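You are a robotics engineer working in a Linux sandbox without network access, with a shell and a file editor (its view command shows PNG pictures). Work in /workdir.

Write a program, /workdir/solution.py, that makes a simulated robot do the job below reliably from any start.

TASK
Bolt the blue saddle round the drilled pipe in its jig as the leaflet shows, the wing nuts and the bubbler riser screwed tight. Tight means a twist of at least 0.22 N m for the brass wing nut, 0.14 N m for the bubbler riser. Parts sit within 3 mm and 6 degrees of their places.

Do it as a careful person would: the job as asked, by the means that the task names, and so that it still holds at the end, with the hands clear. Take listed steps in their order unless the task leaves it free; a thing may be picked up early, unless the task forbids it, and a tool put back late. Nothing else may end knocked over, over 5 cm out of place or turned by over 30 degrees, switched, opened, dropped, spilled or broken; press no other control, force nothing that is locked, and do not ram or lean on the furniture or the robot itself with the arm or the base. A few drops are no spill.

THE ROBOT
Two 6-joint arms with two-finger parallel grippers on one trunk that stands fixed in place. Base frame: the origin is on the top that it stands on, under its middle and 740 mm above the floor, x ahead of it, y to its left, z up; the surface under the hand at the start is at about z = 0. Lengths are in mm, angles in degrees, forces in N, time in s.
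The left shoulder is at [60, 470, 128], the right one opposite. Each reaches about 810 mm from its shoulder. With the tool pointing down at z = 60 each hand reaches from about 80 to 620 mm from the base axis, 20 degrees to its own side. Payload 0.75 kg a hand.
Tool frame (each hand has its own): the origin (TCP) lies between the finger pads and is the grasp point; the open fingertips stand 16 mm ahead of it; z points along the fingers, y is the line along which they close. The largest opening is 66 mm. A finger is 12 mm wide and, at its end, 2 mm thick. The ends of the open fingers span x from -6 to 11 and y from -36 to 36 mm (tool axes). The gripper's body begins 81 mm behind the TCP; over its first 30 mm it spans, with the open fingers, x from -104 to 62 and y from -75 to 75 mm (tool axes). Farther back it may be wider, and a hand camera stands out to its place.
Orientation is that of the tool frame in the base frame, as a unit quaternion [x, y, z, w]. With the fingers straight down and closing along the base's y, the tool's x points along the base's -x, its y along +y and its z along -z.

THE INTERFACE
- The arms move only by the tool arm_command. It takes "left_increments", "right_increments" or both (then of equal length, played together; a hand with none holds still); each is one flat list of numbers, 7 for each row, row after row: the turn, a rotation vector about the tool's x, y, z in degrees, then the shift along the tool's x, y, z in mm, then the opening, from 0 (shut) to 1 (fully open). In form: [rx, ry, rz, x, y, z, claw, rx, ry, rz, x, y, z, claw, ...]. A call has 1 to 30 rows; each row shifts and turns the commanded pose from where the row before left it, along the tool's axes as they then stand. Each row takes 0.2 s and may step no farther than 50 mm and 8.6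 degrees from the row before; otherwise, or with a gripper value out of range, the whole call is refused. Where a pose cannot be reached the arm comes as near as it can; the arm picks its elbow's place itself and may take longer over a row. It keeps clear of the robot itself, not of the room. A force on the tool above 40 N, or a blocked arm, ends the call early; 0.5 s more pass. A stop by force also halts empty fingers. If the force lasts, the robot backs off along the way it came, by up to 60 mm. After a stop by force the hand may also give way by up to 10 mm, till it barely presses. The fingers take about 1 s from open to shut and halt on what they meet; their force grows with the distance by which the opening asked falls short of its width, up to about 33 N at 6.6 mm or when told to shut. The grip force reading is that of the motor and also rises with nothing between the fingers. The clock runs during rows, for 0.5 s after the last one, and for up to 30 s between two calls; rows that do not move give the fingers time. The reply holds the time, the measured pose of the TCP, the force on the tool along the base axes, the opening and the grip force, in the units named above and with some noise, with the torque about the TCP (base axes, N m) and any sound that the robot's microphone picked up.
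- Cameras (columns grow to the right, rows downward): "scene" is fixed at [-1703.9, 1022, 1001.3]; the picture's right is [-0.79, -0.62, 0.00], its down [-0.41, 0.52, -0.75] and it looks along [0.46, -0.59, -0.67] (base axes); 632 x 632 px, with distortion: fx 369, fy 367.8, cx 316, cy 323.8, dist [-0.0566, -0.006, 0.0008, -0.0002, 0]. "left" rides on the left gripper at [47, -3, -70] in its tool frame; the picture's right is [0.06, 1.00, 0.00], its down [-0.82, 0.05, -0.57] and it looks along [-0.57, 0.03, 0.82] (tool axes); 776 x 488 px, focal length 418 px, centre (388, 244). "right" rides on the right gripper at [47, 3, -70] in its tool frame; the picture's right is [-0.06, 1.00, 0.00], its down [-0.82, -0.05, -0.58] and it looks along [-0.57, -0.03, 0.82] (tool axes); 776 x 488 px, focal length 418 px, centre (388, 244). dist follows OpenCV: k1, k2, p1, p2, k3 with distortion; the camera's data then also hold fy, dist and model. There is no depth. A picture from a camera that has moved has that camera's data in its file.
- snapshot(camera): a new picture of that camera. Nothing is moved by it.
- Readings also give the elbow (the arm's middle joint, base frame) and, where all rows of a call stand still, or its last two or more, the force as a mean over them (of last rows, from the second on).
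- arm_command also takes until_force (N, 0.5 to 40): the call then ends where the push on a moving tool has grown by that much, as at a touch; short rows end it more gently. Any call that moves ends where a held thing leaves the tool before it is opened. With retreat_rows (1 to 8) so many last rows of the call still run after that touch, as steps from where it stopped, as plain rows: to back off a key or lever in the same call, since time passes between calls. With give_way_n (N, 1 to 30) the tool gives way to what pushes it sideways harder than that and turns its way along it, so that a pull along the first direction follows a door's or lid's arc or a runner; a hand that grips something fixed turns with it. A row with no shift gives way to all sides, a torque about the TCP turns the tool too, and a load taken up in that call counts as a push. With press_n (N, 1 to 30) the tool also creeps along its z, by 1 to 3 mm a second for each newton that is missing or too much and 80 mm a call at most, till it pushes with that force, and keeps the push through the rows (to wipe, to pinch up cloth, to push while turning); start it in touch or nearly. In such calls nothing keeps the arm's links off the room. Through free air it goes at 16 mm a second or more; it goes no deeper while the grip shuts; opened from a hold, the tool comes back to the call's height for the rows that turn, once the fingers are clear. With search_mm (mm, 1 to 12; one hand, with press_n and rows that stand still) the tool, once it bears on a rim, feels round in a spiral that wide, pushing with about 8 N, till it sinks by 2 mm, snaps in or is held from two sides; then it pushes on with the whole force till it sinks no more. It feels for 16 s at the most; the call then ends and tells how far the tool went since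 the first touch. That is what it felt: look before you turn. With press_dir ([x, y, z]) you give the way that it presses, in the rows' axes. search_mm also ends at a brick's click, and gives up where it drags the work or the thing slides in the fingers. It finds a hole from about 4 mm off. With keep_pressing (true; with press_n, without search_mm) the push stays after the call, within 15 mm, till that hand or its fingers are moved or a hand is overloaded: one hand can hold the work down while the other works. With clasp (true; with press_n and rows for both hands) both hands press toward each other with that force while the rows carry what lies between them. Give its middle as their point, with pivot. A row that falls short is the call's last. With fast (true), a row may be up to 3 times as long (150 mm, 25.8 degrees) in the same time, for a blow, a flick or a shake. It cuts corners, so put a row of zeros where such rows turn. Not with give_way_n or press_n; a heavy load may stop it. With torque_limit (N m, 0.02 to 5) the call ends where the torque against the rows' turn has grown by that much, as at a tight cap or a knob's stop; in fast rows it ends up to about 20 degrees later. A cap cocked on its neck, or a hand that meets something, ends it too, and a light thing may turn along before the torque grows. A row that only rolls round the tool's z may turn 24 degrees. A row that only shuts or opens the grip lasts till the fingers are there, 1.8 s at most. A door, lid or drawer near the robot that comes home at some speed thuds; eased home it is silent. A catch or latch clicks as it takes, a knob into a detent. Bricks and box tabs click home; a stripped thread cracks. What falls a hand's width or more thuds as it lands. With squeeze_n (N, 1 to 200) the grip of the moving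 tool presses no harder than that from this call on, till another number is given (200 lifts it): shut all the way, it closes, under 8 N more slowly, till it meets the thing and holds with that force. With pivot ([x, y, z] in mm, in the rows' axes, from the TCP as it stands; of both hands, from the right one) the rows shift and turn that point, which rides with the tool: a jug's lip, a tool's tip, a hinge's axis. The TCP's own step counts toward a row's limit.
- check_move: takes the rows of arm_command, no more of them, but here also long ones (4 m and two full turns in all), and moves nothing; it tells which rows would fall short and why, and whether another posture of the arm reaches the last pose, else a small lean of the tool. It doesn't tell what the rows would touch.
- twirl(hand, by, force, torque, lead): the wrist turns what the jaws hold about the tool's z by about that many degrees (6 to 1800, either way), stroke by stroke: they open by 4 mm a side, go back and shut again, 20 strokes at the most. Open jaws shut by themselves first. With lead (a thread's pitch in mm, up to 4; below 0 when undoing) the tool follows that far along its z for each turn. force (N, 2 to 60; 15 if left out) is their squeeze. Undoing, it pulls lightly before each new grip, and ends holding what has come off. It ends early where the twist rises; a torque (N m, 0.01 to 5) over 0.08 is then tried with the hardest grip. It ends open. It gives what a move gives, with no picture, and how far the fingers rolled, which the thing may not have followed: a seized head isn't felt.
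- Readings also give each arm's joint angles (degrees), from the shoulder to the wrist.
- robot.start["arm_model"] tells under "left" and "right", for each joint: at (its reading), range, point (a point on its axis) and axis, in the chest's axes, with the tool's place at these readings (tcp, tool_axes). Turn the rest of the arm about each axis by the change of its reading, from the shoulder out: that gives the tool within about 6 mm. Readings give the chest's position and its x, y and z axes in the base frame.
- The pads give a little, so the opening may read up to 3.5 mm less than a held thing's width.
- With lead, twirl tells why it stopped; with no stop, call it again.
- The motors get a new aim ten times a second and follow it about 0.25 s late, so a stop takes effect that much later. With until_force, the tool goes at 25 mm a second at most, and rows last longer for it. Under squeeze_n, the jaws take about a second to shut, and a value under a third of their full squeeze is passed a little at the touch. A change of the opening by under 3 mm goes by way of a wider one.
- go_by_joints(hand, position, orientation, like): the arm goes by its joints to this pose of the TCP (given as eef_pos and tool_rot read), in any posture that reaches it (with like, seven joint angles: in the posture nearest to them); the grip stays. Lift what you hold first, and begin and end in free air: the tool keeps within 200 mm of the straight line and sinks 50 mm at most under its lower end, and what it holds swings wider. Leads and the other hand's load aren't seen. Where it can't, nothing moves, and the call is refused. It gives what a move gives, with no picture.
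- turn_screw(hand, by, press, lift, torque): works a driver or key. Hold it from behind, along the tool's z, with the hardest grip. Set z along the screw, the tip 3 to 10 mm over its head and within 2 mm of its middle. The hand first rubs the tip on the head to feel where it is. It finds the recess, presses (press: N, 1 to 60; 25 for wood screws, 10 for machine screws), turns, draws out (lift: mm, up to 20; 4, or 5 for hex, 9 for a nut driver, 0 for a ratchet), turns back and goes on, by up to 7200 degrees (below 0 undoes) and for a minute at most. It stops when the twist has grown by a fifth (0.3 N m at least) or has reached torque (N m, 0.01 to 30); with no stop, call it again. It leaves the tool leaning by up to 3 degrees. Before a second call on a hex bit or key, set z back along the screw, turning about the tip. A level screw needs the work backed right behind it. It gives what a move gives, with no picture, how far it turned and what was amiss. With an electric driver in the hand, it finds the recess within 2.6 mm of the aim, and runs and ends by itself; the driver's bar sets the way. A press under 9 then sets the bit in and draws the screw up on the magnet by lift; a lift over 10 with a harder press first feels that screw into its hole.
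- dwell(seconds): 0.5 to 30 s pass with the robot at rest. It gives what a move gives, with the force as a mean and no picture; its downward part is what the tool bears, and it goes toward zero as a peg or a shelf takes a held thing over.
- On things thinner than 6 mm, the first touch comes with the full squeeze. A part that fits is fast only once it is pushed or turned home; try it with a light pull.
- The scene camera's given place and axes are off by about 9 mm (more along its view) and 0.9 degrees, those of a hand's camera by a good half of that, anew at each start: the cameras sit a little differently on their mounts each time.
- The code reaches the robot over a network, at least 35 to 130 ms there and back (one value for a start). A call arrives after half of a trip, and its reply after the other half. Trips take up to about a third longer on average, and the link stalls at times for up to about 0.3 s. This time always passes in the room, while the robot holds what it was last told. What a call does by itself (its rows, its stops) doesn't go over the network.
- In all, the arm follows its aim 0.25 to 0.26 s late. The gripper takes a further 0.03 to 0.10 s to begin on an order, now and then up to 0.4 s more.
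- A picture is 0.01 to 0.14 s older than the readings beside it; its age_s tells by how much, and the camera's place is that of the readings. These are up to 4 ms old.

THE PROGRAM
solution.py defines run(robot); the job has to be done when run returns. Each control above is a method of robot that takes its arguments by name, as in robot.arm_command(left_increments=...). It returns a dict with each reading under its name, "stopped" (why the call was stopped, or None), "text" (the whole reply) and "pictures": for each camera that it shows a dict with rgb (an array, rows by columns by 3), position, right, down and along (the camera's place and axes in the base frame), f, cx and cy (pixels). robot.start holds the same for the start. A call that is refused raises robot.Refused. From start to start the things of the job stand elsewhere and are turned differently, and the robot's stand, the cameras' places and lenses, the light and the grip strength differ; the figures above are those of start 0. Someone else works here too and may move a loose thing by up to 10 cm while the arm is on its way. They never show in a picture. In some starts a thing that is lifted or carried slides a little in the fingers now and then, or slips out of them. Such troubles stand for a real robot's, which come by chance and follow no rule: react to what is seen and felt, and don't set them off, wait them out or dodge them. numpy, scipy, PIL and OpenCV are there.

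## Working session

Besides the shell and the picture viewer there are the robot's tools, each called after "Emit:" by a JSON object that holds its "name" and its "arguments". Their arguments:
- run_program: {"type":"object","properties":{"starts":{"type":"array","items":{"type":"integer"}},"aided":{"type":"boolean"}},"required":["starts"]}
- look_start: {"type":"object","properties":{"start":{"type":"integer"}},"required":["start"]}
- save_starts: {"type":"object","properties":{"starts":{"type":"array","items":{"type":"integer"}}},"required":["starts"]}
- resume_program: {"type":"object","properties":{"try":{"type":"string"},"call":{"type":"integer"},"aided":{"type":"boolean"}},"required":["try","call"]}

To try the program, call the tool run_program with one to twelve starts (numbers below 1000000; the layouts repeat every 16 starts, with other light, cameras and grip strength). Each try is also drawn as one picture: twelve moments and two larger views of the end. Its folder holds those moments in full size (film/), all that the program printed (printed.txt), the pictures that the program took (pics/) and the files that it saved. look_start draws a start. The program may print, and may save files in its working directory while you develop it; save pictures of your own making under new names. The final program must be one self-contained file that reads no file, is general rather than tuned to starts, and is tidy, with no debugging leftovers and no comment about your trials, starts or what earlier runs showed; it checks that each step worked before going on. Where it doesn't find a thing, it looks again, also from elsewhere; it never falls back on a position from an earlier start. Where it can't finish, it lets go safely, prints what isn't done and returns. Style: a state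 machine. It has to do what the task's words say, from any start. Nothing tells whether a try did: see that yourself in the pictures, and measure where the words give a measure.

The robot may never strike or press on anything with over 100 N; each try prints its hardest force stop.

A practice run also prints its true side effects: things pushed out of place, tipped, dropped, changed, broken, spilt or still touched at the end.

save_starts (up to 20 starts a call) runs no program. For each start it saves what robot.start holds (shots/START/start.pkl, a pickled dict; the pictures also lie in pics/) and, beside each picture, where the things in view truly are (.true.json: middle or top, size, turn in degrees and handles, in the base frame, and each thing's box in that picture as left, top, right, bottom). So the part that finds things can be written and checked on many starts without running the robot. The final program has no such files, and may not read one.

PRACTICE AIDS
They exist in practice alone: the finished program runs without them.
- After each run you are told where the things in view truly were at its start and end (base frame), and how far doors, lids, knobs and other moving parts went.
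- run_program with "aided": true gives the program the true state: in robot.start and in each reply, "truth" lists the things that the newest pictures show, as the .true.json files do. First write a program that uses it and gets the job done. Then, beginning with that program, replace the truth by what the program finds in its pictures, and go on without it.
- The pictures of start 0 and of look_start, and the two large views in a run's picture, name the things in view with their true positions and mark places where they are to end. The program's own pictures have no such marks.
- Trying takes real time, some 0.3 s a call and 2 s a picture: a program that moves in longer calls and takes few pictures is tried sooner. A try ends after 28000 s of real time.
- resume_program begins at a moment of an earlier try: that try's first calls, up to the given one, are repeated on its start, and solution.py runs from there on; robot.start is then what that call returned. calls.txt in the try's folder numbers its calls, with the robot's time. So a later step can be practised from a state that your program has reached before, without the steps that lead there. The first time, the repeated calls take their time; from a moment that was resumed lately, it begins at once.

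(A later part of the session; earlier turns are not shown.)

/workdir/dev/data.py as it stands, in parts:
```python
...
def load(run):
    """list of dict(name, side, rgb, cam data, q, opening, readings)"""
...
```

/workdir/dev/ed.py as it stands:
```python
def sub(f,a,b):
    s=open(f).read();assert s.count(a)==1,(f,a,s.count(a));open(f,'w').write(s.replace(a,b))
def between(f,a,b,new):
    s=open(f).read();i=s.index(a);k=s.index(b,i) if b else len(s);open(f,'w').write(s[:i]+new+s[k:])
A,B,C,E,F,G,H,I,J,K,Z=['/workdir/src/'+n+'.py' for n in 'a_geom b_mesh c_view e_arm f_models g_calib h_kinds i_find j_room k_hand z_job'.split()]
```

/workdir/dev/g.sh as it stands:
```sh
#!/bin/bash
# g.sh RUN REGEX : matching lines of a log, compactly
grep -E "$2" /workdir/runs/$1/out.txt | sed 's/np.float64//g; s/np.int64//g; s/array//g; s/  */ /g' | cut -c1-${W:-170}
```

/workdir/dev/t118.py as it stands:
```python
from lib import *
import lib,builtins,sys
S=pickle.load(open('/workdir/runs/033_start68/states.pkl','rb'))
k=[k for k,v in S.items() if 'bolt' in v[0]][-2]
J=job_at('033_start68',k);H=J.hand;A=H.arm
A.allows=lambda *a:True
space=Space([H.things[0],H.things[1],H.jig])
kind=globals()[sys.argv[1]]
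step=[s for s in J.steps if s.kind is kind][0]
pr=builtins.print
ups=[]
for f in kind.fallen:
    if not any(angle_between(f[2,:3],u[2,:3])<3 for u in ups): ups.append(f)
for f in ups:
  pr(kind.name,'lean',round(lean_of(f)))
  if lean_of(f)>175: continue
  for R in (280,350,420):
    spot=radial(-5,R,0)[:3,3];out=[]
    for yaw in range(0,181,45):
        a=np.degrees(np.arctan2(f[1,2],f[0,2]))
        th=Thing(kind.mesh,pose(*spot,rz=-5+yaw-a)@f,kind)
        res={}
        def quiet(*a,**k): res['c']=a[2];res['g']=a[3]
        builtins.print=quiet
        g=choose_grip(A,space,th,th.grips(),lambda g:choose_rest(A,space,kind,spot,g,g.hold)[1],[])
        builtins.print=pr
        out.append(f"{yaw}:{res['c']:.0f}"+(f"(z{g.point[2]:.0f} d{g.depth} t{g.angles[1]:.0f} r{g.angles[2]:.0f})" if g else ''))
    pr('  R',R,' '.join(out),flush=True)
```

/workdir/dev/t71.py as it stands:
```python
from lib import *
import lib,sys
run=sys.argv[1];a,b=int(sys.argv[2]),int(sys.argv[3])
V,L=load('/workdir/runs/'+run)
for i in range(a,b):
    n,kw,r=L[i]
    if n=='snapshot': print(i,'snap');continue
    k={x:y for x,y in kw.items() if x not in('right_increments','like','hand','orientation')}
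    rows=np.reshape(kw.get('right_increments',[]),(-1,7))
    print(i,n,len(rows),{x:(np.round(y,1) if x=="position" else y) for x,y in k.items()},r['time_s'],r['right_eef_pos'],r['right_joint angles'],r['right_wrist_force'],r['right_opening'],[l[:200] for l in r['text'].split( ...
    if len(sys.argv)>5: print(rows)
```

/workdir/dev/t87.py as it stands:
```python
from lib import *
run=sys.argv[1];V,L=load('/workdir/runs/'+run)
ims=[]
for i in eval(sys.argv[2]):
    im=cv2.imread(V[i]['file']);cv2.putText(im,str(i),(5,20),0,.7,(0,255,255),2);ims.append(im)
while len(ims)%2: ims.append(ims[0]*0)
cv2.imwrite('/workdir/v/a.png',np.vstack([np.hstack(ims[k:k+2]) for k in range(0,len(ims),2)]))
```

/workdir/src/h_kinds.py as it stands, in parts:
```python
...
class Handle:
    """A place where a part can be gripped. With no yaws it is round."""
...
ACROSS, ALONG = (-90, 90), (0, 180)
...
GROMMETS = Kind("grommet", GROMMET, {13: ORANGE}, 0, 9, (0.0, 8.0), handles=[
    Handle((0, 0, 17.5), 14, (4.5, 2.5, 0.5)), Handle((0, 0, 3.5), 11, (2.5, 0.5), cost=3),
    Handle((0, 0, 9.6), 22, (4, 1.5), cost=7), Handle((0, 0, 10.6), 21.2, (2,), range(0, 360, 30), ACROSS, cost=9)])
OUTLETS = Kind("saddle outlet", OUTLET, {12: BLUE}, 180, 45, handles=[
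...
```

```bash
cd /workdir/dev && cat t72.py; python3 - <<'EOF'
from lib import *
V,L=load('/workdir/runs/036_start1039')
last=None
for i,(n,k,r) in enumerate(L[:330]):
    if i<184: continue
    for o in r.get('truth') or []:
        if 'grommet' in o['name']:
            s=(o['centre'],o['yaw'],o['tilt'],o['foot_top_z'])
            if s!=last: print(i,n,r['time_s'],s)
            last=s
EOF
python3 t87.py 036_start1039 '[49,50,57,58,65,66]'; grep -n "GROMMET =" -A3 ../src/f_models.py
```

```text
from lib import *
import lib,sys
run=sys.argv[1];ids=eval(sys.argv[2]);mm=float(sys.argv[3]) if len(sys.argv)>3 else 35
J=job_at(run);F=pickle.load(open(f'/workdir/runs/{run}/fits.pkl','rb'));P={p.index:p for p in shots(run,J,ids)}
K={k.name:k for k in globals().values() if isinstance(k,Kind)}
ims=[]
for i in ids:
    fs=[(n,t,m) for n,vs,m,_ in F for j,t,_ in vs if j==i and (len(sys.argv)<5 or sys.argv[4] in n)]
    if not fs: ims.append(cv2.resize(P[i].rgb[...,::-1],(400,400)));continue
    n,t,m=max(fs,key=lambda f:f[2]);T=Thing(K[n].mesh,P[i].camera@t,K[n])
    ims.append(crop(P[i],T.middle,mm,[T],400,label=f'{n} {m:.2f}',spacing=2))
sheet(ims,3,1)
72:GROMMET = Mesh([lathe([(5.5, 0), (5.5, 8.5), (11, 8.5), (11, 10.8), (7, 10.8), (7, 20.3), (6.2, 21.2), (3.3, 21.2), (3.3, 12)],
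73-                      24, lines={0: 0.2, 3: 0.4, 4: 0.2, 6: 0.3, 7: 2, 8: 0})])
74-OUTLET = Mesh([arch().moved(pose(z=-FLANGE_GAP)), *bolt_holes(FLANGE),
75-               lathe([(14.55, 12), (14.55, 43.4), (14, 44), (11.9, 44), (10.9, 43), (10.9, 22)], lines={0: 0, 5: 0})])Traceback (most recent call last):
  File "<stdin>", line 9, in <module>
KeyError: 'time_s'
```

View /workdir/v/a.png

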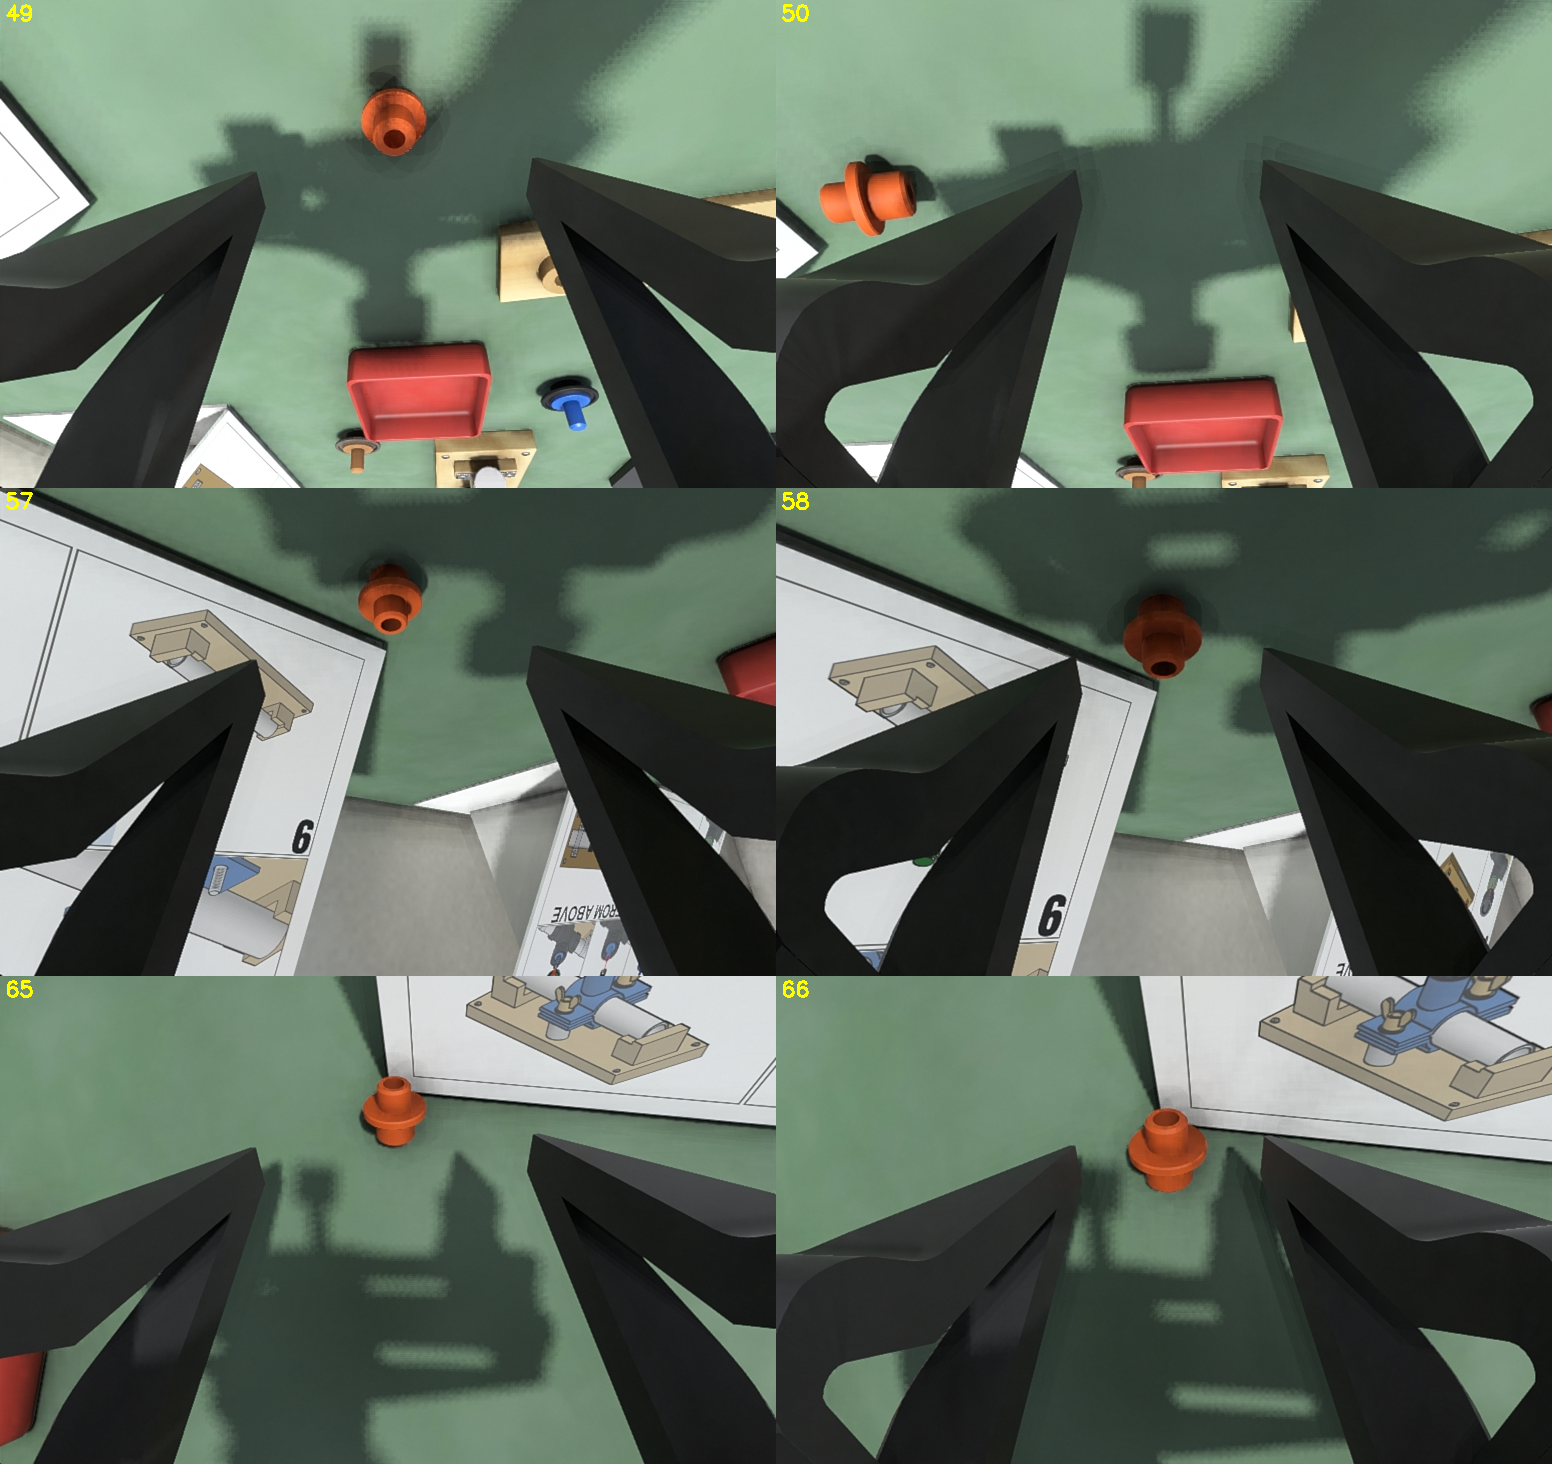

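```bash
cd /workdir/dev && python3 - <<'EOF'
from lib import *
V,L=load('/workdir/runs/036_start1039')
last=None
for i,(n,k,r) in enumerate(L):
    if i<184: continue
    for o in r.get('truth') or []:
        if 'grommet' in o['name']:
            s=(o['centre'],o['yaw'],o['tilt'],o['foot_top_z'])
            if s!=last: print(i,n,r.get('time_s'),s)
            last=s
EOF
python3 t71.py 036_start1039 212 220 | cut -c1-200;  python3 t71.py 036_start1039 242 249 | cut -c1-200
cd ../runs; python3 - <<'EOF'
import glob,re,collections
rows=collections.defaultdict(list)
for f in sorted(glob.glob('0[23]*/out.txt')):
    if f<'022': continue
    g=None
    T=[re.sub(r'np\.\w+|array','',l) for l in open(f)]
    for i,l in enumerate(T):
        m=re.match(r'  grip (.*?) ([\d.]+) (\(.*)',l)
        if m: g=(m[1],[float(x) for x in re.findall(r'-?\d+\.?\d*(?:e-?\d+)?',m[3])])
        if l.startswith('  shut') and g:
            v=g[1];nxt=''.join(T[i+1:i+4]);ok='not in the hand' not in nxt
            key=(g[0],round(v[0]),round(v[1]),round(v[2],1),round(16-v[5],1))
            rows[key].append((ok,f[:-8],round(v[7]),round(v[8]),l.split()[1]));g=None
for k in sorted(rows):
    r=rows[k];print(k,sum(x[0] for x in r),'/',len(r),[x[1:] for x in r if not x[0]][:4], 'OK:'+str([x[1:] for x in r if x[0]][:5]) if len(r)<7 else '')
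EOF
```

```text
184 snapshot None ([381.0, 5.0, 11.0], 48.0, 0, [0.0, 21.0])
188 arm_command 262.0 ([431.0, 6.0, 10.0], 64.0, 53, [-8.0, 29.0])
189 snapshot None ([479.0, 8.0, 13.0], 148.0, 162, [0.0, 26.0])
190 arm_command 263.4 ([481.0, 11.0, 11.0], 146.0, 180, [0.0, 21.0])
217 arm_command 308.4 ([481.0, 12.0, 11.0], 147.0, 180, [0.0, 21.0])
219 arm_command 310.8 ([502.0, 30.0, 12.0], -6.0, 138, [-4.0, 28.0])
248 arm_command 356.1 ([515.0, 37.0, 10.0], -49.0, 117, [-8.0, 29.0])
212 go_by_joints 0 {'position': array([453.2,  -0.2,  96. ])} 304.3 [453.3, -4.6, 71.4] [51.5, 34.6, 0.0, 75.2, -8.7, 37.8, 12.2] [4.1, 4.9, -0.7] 65.5 
213 snap
214 arm_command 3 {} 305.9 [466.0, 7.9, 44.0] [51.1, 41.3, 0.0, 67.9, -7.1, 40.6, 9.2] [-3.9, -4.2, 1.0] 44.6 
215 snap
216 arm_command 1 {} 307.4 [472.3, 13.4, 31.1] [51.6, 44.4, 0.0, 64.6, -10.0, 41.6, 15.3] [-3.0, -5.2, 0.8] 22.7 
217 arm_command 2 {} 308.4 [473.1, 15.1, 30.6] [51.6, 44.8, 0.0, 63.9, -9.8, 41.9, 15.5] [-4.9, -4.4, 0.7] 22.7 
218 arm_command 2 {} 309.4 [473.4, 15.1, 30.7] [51.6, 44.8, 0.0, 63.8, -9.9, 41.8, 15.5] [2.5, 2.1, 0.7] 22.7 
219 arm_command 2 {} 310.8 [474.1, 15.5, 32.6] [51.6, 44.7, 0.0, 63.9, -10.1, 41.6, 15.6] [1.8, 2.4, -0.2] 0.0 
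242 go_by_joints 0 {'position': array([462.4,  24.3,  77.6])} 350.3 [462.7, 20.1, 67.9] [56.3, 39.8, 0.0, 69.4, -30.2, 39.3, -118.0] [-2.2, -1.9, 0.7] 65.9 
243 snap
244 arm_command 3 {} 351.9 [480.2, 27.8, 39.7] [55.3, 45.3, 0.0, 64.8, -30.2, 37.8, -118.1] [-4.0, -4.9, 0.6] 45.0 
245 snap
246 arm_command 1 {} 353.7 [489.6, 32.2, 31.2] [54.8, 47.7, 0.0, 62.5, -30.8, 36.9, -117.5] [-4.0, -5.1, 0.0] 23.1 
247 arm_command 2 {} 354.7 [490.3, 32.9, 30.0] [54.8, 48.0, 0.0, 62.1, -30.9, 36.9, -117.4] [-3.6, -5.0, 0.6] 23.1 
248 arm_command 2 {} 356.1 [489.6, 35.4, 30.6] [54.9, 48.0, 0.0, 62.1, -30.9, 36.5, -117.3] [-2.2, -1.8, 1.8] 0.0 
('bolt', 0, 0, 2.6, 4.0) 0 / 1 [('033_start68', -120, 0, '0.1')] OK:[]
('bolt', 0, 0, 20.0, 0.5) 2 / 2 [] OK:[('030_start35', 54, 0, '6.0'), ('033_start68', -54, 0, '6.5')]
('bolt', 0, 0, 20.0, 2.0) 3 / 3 [] OK:[('030_start35', -102, 0, '6.2'), ('033_start68', 108, 0, '6.3'), ('033_start68', 102, 0, '6.7')]
('bolt', 0, 0, 20.0, 3.5) 3 / 3 [] OK:[('030_start35', -96, 0, '6.3'), ('030_start35', 102, 0, '6.4'), ('033_start68', -126, 0, '6.5')]
('bolt', 0, 0, 24.0, 7.0) 116 / 116 [] 
('bubbler riser', 0, 0, 48.0, 4.0) 1 / 1 [] OK:[('034_start16', -60, 0, '19.2')]
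('bubbler riser', 0, 0, 72.0, 8.0) 45 / 45 [] 
('grommet', 0, 0, 3.5, 0.5) 0 / 1 [('036_start1039', -102, 0, '0.0')] OK:[]
('grommet', 0, 0, 3.5, 2.5) 3 / 6 [('024_start37', -144, 0, '18.5'), ('030_start49', -138, 0, '0.0'), ('036_start1039', 150, 0, '0.0')] OK:[('030_start39', -144, 0, '20.5'), ('031_start52', -132, 0, '10.3'), ('033_start51', -132, 0, '20.5')]
('grommet', 0, 0, 17.5, 0.5) 1 / 1 [] OK:[('030_start39', 96, 0, '17.9')]
('grommet', 0, 0, 17.5, 2.5) 1 / 1 [] OK:[('033_start51', 84, 0, '12.8')]
('grommet', 0, 0, 17.5, 4.5) 74 / 75 [('030_start38', -24, 0, '0.2')] 
('lower saddle half', 0, -42, 17.0, 1.0) 1 / 1 [] OK:[('030_start43', -36, 0, '46.9')]
('lower saddle half', 0, -42, 17.0, 6.0) 2 / 2 [] OK:[('030_start49', 0, 0, '46.6'), ('034_start65', 0, 0, '46.8')]
('lower saddle half', 0, 0, 3.5, 2.0) 51 / 51 [] 
('lower saddle half', 0, 42, 17.0, 6.0) 3 / 3 [] OK:[('028_start34', 0, 0, '46.5'), ('033_start50', 0, 0, '47.0'), ('036_start1026', 0, 0, '46.7')]
('pipe', -42, 0, 0.0, 4.5) 2 / 2 [] OK:[('031_start45', 0, -12, '32.0'), ('034_start16', 0, -24, '32.3')]
('pipe', -20, 0, 0.0, 4.5) 4 / 4 [] OK:[('026_start16', 0, 0, '32.3'), ('028_start32', 0, 0, '32.0'), ('031_start48', 0, 0, '32.5'), ('036_start1024', 0, 0, '32.2')]
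('pipe', 0, 0, 0.0, 3.0) 1 / 1 [] OK:[('022_start8', 0, 0, '32.5')]
('pipe', 0, 0, 0.0, 4.5) 52 / 53 [('034_start16', 0, 0, '30.5')] 
('saddle outlet', 0, 0, 37.0, 8.0) 53 / 53 [] 
('washer', 0, 0, 0.9, -0.7) 1 / 1 [] OK:[('030_start39', 0, 0, '18.4')]
('washer', 0, 0, 0.9, 0.5) 2 / 2 [] OK:[('030_start43', 24, 0, '19.0'), ('033_start47', 0, 0, '18.7')]
('washer', 0, 0, 0.9, 2.0) 10 / 10 [] 
('washer', 0, 0, 0.9, 3.5) 77 / 77 [] 
('washer', 0, 0, 0.9, 5.5) 7 / 7 [] 
('wing nut', -13, 0, 18.6, 5.2) 0 / 1 [('031_start52', 10, 15, '8.2')] OK:[]
('wing nut', -12, 0, 16.7, 2.9) 0 / 1 [('031_start52', 13, 32, '2.2')] OK:[]
('wing nut', 0, 0, 6.0, 0.5) 8 / 8 [] 
('wing nut', 0, 0, 6.0, 3.0) 87 / 87 [] 
('wing nut', 0, 0, 19.0, 4.0) 5 / 5 [] OK:[('025_start26', 0, 0, '33.7'), ('026_start42', 0, 0, '33.6'), ('031_start85', -12, 0, '33.6'), ('034_start74', 0, 0, '33.7'), ('036_start1029', -12, 0, '33.5')]
('wing nut', 11, 0, 16.3, 2.4) 1 / 1 [] OK:[('031_start52', 18, -4, '2.1')]
('wing nut', 12, 0, 17.0, 3.3) 0 / 1 [('031_start52', 7, -33, '1.9')] OK:[]
('wing nut', 13, 0, 20.1, 2.6) 0 / 1 [('031_start52', -23, 25, '2.4')] OK:[]
```

```bash
cd /workdir/dev && python3 - <<'EOF'
from ed import *
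sub(H,'''    Handle((0, 0, 17.5), 14, (4.5, 2.5, 0.5)), Handle((0, 0, 3.5), 11, (2.5, 0.5), cost=3),
    Handle((0, 0, 9.6), 22, (4, 1.5), cost=7), Handle((0, 0, 10.6), 21.2, (2,), range(0, 360, 30), ACROSS, cost=9)])''',
'''    Handle((0, 0, 17.5), 14, (4.5, 2.5, 0.5)), Handle((0, 0, 9.6), 22, (5.5, 3.5, 1.5), cost=3),
    Handle((0, 0, 10.6), 21.2, (2,), range(0, 360, 30), ACROSS, cost=9)])''')
EOF
(timeout 400 python3 t118.py GROMMETS > /tmp/t118_G.txt 2>&1 &); cd ..; W=190 dev/g.sh 036_start1026 '.' | awk '/>> fetch bubbler/,0' | grep -v "twist\|^==" | cut -c1-170 | sed -n 1,130p
```

```text
>> fetch bubbler riser 897.3
 grip bubbler riser 1.2 (([ 0., 0., 72.]), ([2.5, 0. , 8. ]), ((0), (0), (0), (0)))
 pick 16 True 0.64 0.67 [-0.21 -0.29 1.62 -0.24 -0.29 1.33]
 pick 2 True 0.63 0.62 [-0.33 -0.05 -0.22 0.03 0.25 -2.24]
 arrived [-0.11 0.8 1.06 0.1 0.13 -0.1 ]
 settled [-0.45 1.01 0.15 -0.02 0.6 -0.33]
 shut 25.6 26.9 [-0.35 1.11 0.15 -0.02 0.61 -0.33]
 load 0.59 25.6 [-0.71 -1.18 0. 0.91 -0.18 0.14]
>> fit bubbler riser 911.3
 load 0.66 25.6 [ 0.01 0.3 0.09 -0.2 0.08 -0.43]
 seated saddle outlet 0.51 0.51 [-1.37 0.21 -0.04 0.43 0.75 0.86] [-0.79 0.69 48.7 -1.73 -2.68 90.36] [([301.0, -190.0, 72.0], 90.0, 0, [50.0, 94.0])]
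 load 0.65 25.6 [ 0.03 0.04 0.01 -0.03 0.03 -0.36]
 gate 10.8 (0, 0) [-0. 0.] jig 0.8131554793318018 [ 0.22 0.38 12.79 -0.09 -0.05 -0.28]
 at [ 1.75 1.53 10.78 -0.2 -0.08 -0.18] [-1.2, -3.1, 8.2]
 at [ 2.78 2.47 10.77 -0.31 -0.11 -0.29] [-1.5, -3.6, 11.8]
 load 0.69 25.6 [-0.93 0.17 -0.06 -0.16 -0.78 0.21]
 gate 10.8 (0, 0) [-0. 0.] jig 0.7964820031444945 [ 0.02 0.42 13.26 0.03 -0.12 -0.41]
 at [ 0.84 0.91 10.65 -0.27 0.15 -0.42] [-2.2, -4.6, 9.7]
 at [ 2.77 2.76 10.54 -0.38 0.13 -0.42] [-2.7, -3.9, 10.7]
 load 0.6 25.6 [-3.06 0.35 -0.22 -0.29 -2.48 0.03]
 gate 10.8 (0.8, 0) [-0. 0.] jig 0.7930445657080668 [ 0.51 0.61 13.1 0.24 -0.15 -0.52]
 at [ 0.02 -0.16 10.65 -0.32 0.18 -0.42] [-1.8, -3.6, 6.7]
 at [ 1.56 1.19 10.54 -0.43 0.15 -0.31] [-0.9, -3.8, 11.9]
 load 0.68 25.6 [-1.86 0.26 -0.26 -0.17 -1.57 -0.53]
 gate 10.8 (-0.8, 0) [-0. 0.] jig 0.8313407789200223 [-0.62 0.07 11.7 -0.11 0.11 -0.53]
 at [ 0.17 1.18 10.6 -0.26 0.19 -0.4 ] [-2.6, -4.2, 6.9]
 at [ 1.95 2.46 10.48 -0.34 0.04 -0.29] [-1.6, -3.8, 9.2]
 load 0.64 25.6 [-2.82 0.16 -0.4 -0.06 -2.34 -0.61]
 gate 10.8 (0, 0.8) [-0. 0.] jig 0.8419261137953725 [ 0.3 1.04 12.52 0.05 0.22 -0.29]
 at [ 1.52 1.51 10.53 -0.52 0.09 -0.32] [-2.8, -4.5, 7.9]
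 at [ 2.65 2.66 10.82 -0.63 0.06 -0.21] [-2.7, -3.4, 8.3]
 load 0.69 25.6 [-1.79 0.04 -0.36 0.09 -1.52 -0.87]
 gate 10.8 (0, -0.8) [-0. 0.] jig 0.8608818255934348 [-0.28 -0.5 12.07 -0.41 -0.1 -0.16]
 at [ 0.04 0.82 10.81 -0.33 0.04 -0.16] [-2.0, -4.1, 5.8]
 at [ 1.84 1.7 10.59 -0.42 -0.11 -0.06] [-1.4, -4.0, 12.2]
 load 0.67 25.6 [-1.9 -0.03 -0.4 0.03 -1.6 -0.03]
 gate 10.8 (1.4, 0) [-0. 0.] jig 0.8677444317360465 [ 1.01 0.92 12.49 0.06 -0.4 -0.01]
 at [ 2.51 1.48 10.46 -0.19 -0.33 -0.06] [-2.5, -3.6, 7.8]
 at [ 3.15 2.4 10.46 -0.15 -0.43 -0.18] [-1.9, -2.7, 11.3]
 load 0.67 25.6 [-2.76 0.19 -0.69 -0.15 -2.35 0.11]
 gate 10.8 (-1.4, 0) [-0. 0.] jig 0.854955245934566 [-1.59 0.54 13.84 0.2 -0.27 -0.02]
 at [-1.01 1.91 10.84 0.05 -0.19 0.06] [-1.6, -2.0, 6.2]
 at [ 0.54 3.01 10.71 -0.17 -0.24 0.05] [-2.6, -2.9, 11.3]
TROUBLE the bubbler riser does not go in
>> recover bubbler riser 1035.0
>> set_down bubbler riser 1037.4
 rest [ 379.95 -475.58 0. -0. 0. 2.62] 6.722620413208828e-06
 load 0.7 25.6 [-3.23 0.52 -1.28 -0.16 -2.72 -0.8 ]
>> choose bubbler riser 1049.2
>> review bubbler riser 1049.2
>> choose bubbler riser 1049.2
>> fetch bubbler riser 1049.2
>> find bubbler riser 1049.2
 hint bubbler riser [ 379.04 -476.1 -0.81 -0.05 0.02 1.08] 0 0.59 0.88
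 found bubbler riser [(([ 378.86, -475.86, -0.44, 0.1 , 0.18, 0.53]), 0, (0.64))]
>> fetch bubbler riser 1072.1
 grip bubbler riser 1.2 (([ 0., 0., 72.]), ([2.5, 0. , 8. ]), ((0), (0), (0), (0)))
 pick 16 True 0.6 0.62 [ 0.54 -0.11 0.67 0.03 -0.61 1.59]
 pick 2 True 0.64 0.65 [-0.53 -0.07 -0.09 -0.08 0.39 -0.42]
 arrived [ 0.39 -0.35 2.7 0.19 0.3 -0.25]
 settled [ 0.56 -0.36 -0.8 0.17 0.64 -0.38]
 shut 25.6 26.8 [ 0.86 -0.47 -0.7 0.17 0.53 -0.38]
 load 0.64 25.6 [-0.49 0.5 0.14 -0.41 -0.1 -0.94]
>> fit bubbler riser 1084.6
 load 0.67 25.6 [-0.06 -0.14 0.19 0.08 0.04 0.38]
 seated saddle outlet 0.5 0.5 [ 0.63 0.1 -0.19 0.46 0.47 0.09] [-0.17 0.78 48.51 -1. -2.69 90.44] [([301.0, -189.0, 72.0], 90.0, 1, [49.0, 94.0])]
 load 0.62 25.6 [ 0.16 0.12 -0.01 -0.08 0.1 0.43]
 gate 10.8 (0, 0) [-0. -0.] jig 0.7905640426313127 [ 0.06 0.09 13.45 0.11 0.19 -0.2 ]
 at [ 1.06 1.15 10.92 -0.14 0.24 0.15] [-2.1, -3.2, 5.5]
 at [ 2.62 2.39 10.52 -0.11 0.13 0.15] [-1.9, -3.5, 9.8]
 load 0.63 25.6 [-2.06 0.05 -0.06 -0.04 -1.68 -0.13]
 gate 10.8 (0, 0) [-0. -0.] jig 0.7959623799704879 [ 0.44 0.35 13.23 -0.04 -0.41 0. ]
 at [ 0.47 0.92 11.03 -0.21 -0.22 -0.01] [-2.8, -3.2, 4.0]
 at [ 3.12 2.33 10.38 -0.57 -0.2 0. ] [-1.1, -2.0, 11.7]
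 load 0.62 25.6 [-2.92 0.05 -0.27 -0.01 -2.44 -0.41]
 gate 10.8 (0.8, 0) [-0. -0.] jig 0.8129278076618851 [ 1.26 -0.06 12.28 -0.08 -0.35 -0.01]
 at [ 0.9 -0.55 10.74 -0.36 -0.18 -0.15] [-2.0, -2.3, 5.7]
 at [ 3.1 0.94 10.33 -0.44 -0.33 -0.02] [-1.1, -2.0, 10.6]
 load 0.68 25.6 [-2.21 0.03 -0.28 0.02 -1.84 -0.46]
 gate 10.8 (-0.8, 0) [-0. -0.] jig 0.8226325202898959 [-0.89 0.06 12.88 -0.04 -0.37 0.06]
 at [-0.91 0.5 10.98 -0.23 -0.07 0.06] [-1.9, -3.0, 5.3]
 at [ 0.55 1.39 10.54 -0.45 -0.12 0.05] [-1.3, -2.7, 9.8]
 load 0.69 25.6 [-1.39 -0.04 -0.25 0.06 -1.17 -0.19]
 gate 10.8 (0, 0.8) [-0. -0.] jig 0.8598608461107213 [ 0.16 1.36 12.43 0.28 -0.39 -0.11]
 at [-0.66 0.76 10.58 -0.17 -0.03 -0.11] [-2.4, -3.7, 5.1]
 at [ 0.6 1.3 10.88 -0.14 -0.15 -0.12] [-2.2, -4.1, 10.0]
 load 0.69 25.6 [-1.07 0.01 -0.22 0.1 -0.96 -0.67]
 gate 10.8 (0, -0.8) [-0. -0.] jig 0.8511344107969371 [ 0.22 -1.03 13.23 -0.06 -0.43 0.07]
 at [-0.43 -1.18 10.7 -0.4 -0.04 0.06] [-1.2, -1.7, 3.6]
 at [ 0.73 -0.34 10.5 -0.37 -0.15 0.05] [-2.0, -4.0, 8.9]
 load 0.71 25.6 [-1.44 -0.07 -0.28 -0.02 -1.19 0.44]
 gate 10.8 (1.4, 0) [-0. -0.] jig 0.8607625011013378 [ 1.28 0.08 12.75 0.07 -0.28 -0.12]
 at [ 1.42 0.36 10.94 -0.1 -0.09 -0.13] [-2.1, -2.6, 4.8]
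 at [ 3.1 0.43 6.28 -0.63 0.14 -0.21] [1.2, 0.7, 1.2]
 regrip 25.7 [ 1.09 1.41 7.75 0. 0.29 -155.39] [([301.0, -188.0, 132.0], 107.0, 1, [88.0, 177.0])]
 drive True 2.5 160.3 [0.02, 0.2, 0.06] [1.6, 1.0, 2.2] [ 2.48 -2.09 5.73] 25.7 [([300.0, -190.0, 131.0], 150.0, 0, [87.0, 175.0])]
>> check bubbler riser 1191.5
 seated bubbler riser 0.69 0.69 [ 1.84 0.03 -0.66 -0.67 0.6 -0.02] [ -0.12 -0.06 87.94 -1.03 -0.23 -110.42] [([301.0, -190.0, 131.0], 150.0, 0, [87.0, 175.0])]
>> choose bubbler riser 1191.5
>> tighten bubbler riser 1191.5
 seated bubbler riser 0.69 0.69 [ 1.01 0.87 0.4 0.64 -0.14 -0.06] [ 0.91 0.8 88.33 -0.46 0.28 -110.47] [([301.0, -190.0, 131.0], 150.0, 0, [87.0, 175.0])]
 drive True 4.7 159.7 [-0.05, -0.16, 0.09] [3.5, 2.9, 1.8] [ 1.43 -0.05 4.59] 25.9 [([301.0, -186.0, 132.0], -169.0, 2, [87.0, 177.0])]
 drive True 3.1 160.1 [0.05, 0.04, 0.08] [3.4, 3.6, 0.0] [1.97 0.06 1.97] 25.9 [([300.0, -190.0, 128.0], -129.0, 0, [84.0, 172.0])]
 ! 850 stopped in row 15 (right hand): the torque grew by the amount asked; the commanded pose is now the measured one ["right joints allow a turn about the tool's z of: 
 drive False 1.5 -49.1 [0.07, -0.05, -0.2] [0.5, -0.2, 0.0] [2.85 0.78 2.97] 25.9 [([300.0, -190.0, 127.0], 121.0, 0, [83.0, 172.0])]
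 wound 751 True 2.0 [([259.0, -190.0, 69.0], -32.0, 1, [57.0, 81.0]), ([339.0, -190.0, 70.0], 154.0, 1, [58.0, 82.0])] [([301.0, -190.0, 38.0], 90.0, 2, [26.0, 49.0])] [(
>> choose bubbler riser 1254.6
>> tighten bubbler riser 1254.6
 seated bubbler riser 0.38 0.38 [-1.51 -0.98 4.98 -1.14 2.03 0.04] [ -0.62 -0.16 89.54 -3.17 0.59 -110.41] [([299.0, -191.0, 128.0], 107.0, 1, [84.0, 172.0])]
 seated bubbler riser 0.6 0.6 [-1.39 -0.89 -1.27 0.91 -0.94 -0.58] [ -0.5 -0.07 83.29 1.07 0.51 -111.05] [([299.0, -191.0, 128.0], 107.0, 1, [84.0, 172.0])]
 ! 870 stopped in row 2 (right hand): the torque grew by the amount asked; the commanded pose is now the measured one ["right joints allow a turn about the tool's z of: [
 drive False -0.3 -158.3 [-0.01, -0.09, -0.32] [-1.2, -0.4, 0.1] [ 1.2 -0.04 0.32] 25.8 [([299.0, -190.0, 128.0], 110.0, 1, [84.0, 172.0])]
 wound 2 True 0.7 [([259.0, -190.0, 69.0], -32.0, 1, [57.0, 81.0]), ([339.0, -190.0, 70.0], 154.0, 1, [58.0, 82.0])] [([301.0, -190.0, 38.0], 90.0, 2, [26.0, 49.0])] [([3
>> choose bubbler riser 1284.7
>> finish None 1284.7
Done: the saddle is bolted round the pipe; the wing nuts and the riser are tight.
```

```bash
cd /workdir; ls; wc -l src/*; cat /tmp/t118_G.txt | tail -40
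```

```text
dev
keep
pics
runs
shots
solution.py
src
start0
v
   125 src/a_geom.py
   109 src/b_mesh.py
   210 src/c_view.py
    26 src/d_kin.py
   258 src/e_arm.py
    80 src/f_models.py
    92 src/g_calib.py
   242 src/h_kinds.py
   244 src/i_find.py
   143 src/j_room.py
   465 src/k_hand.py
   281 src/z_job.py
  2275 total
grommet lean 113
  R 280 0:26(z18 d0.5 t-78 r0) 45:25(z18 d4.5 t84 r0) 90:25(z18 d4.5 t84 r0) 135:24(z18 d4.5 t84 r0) 180:25(z18 d4.5 t90 r0)
```

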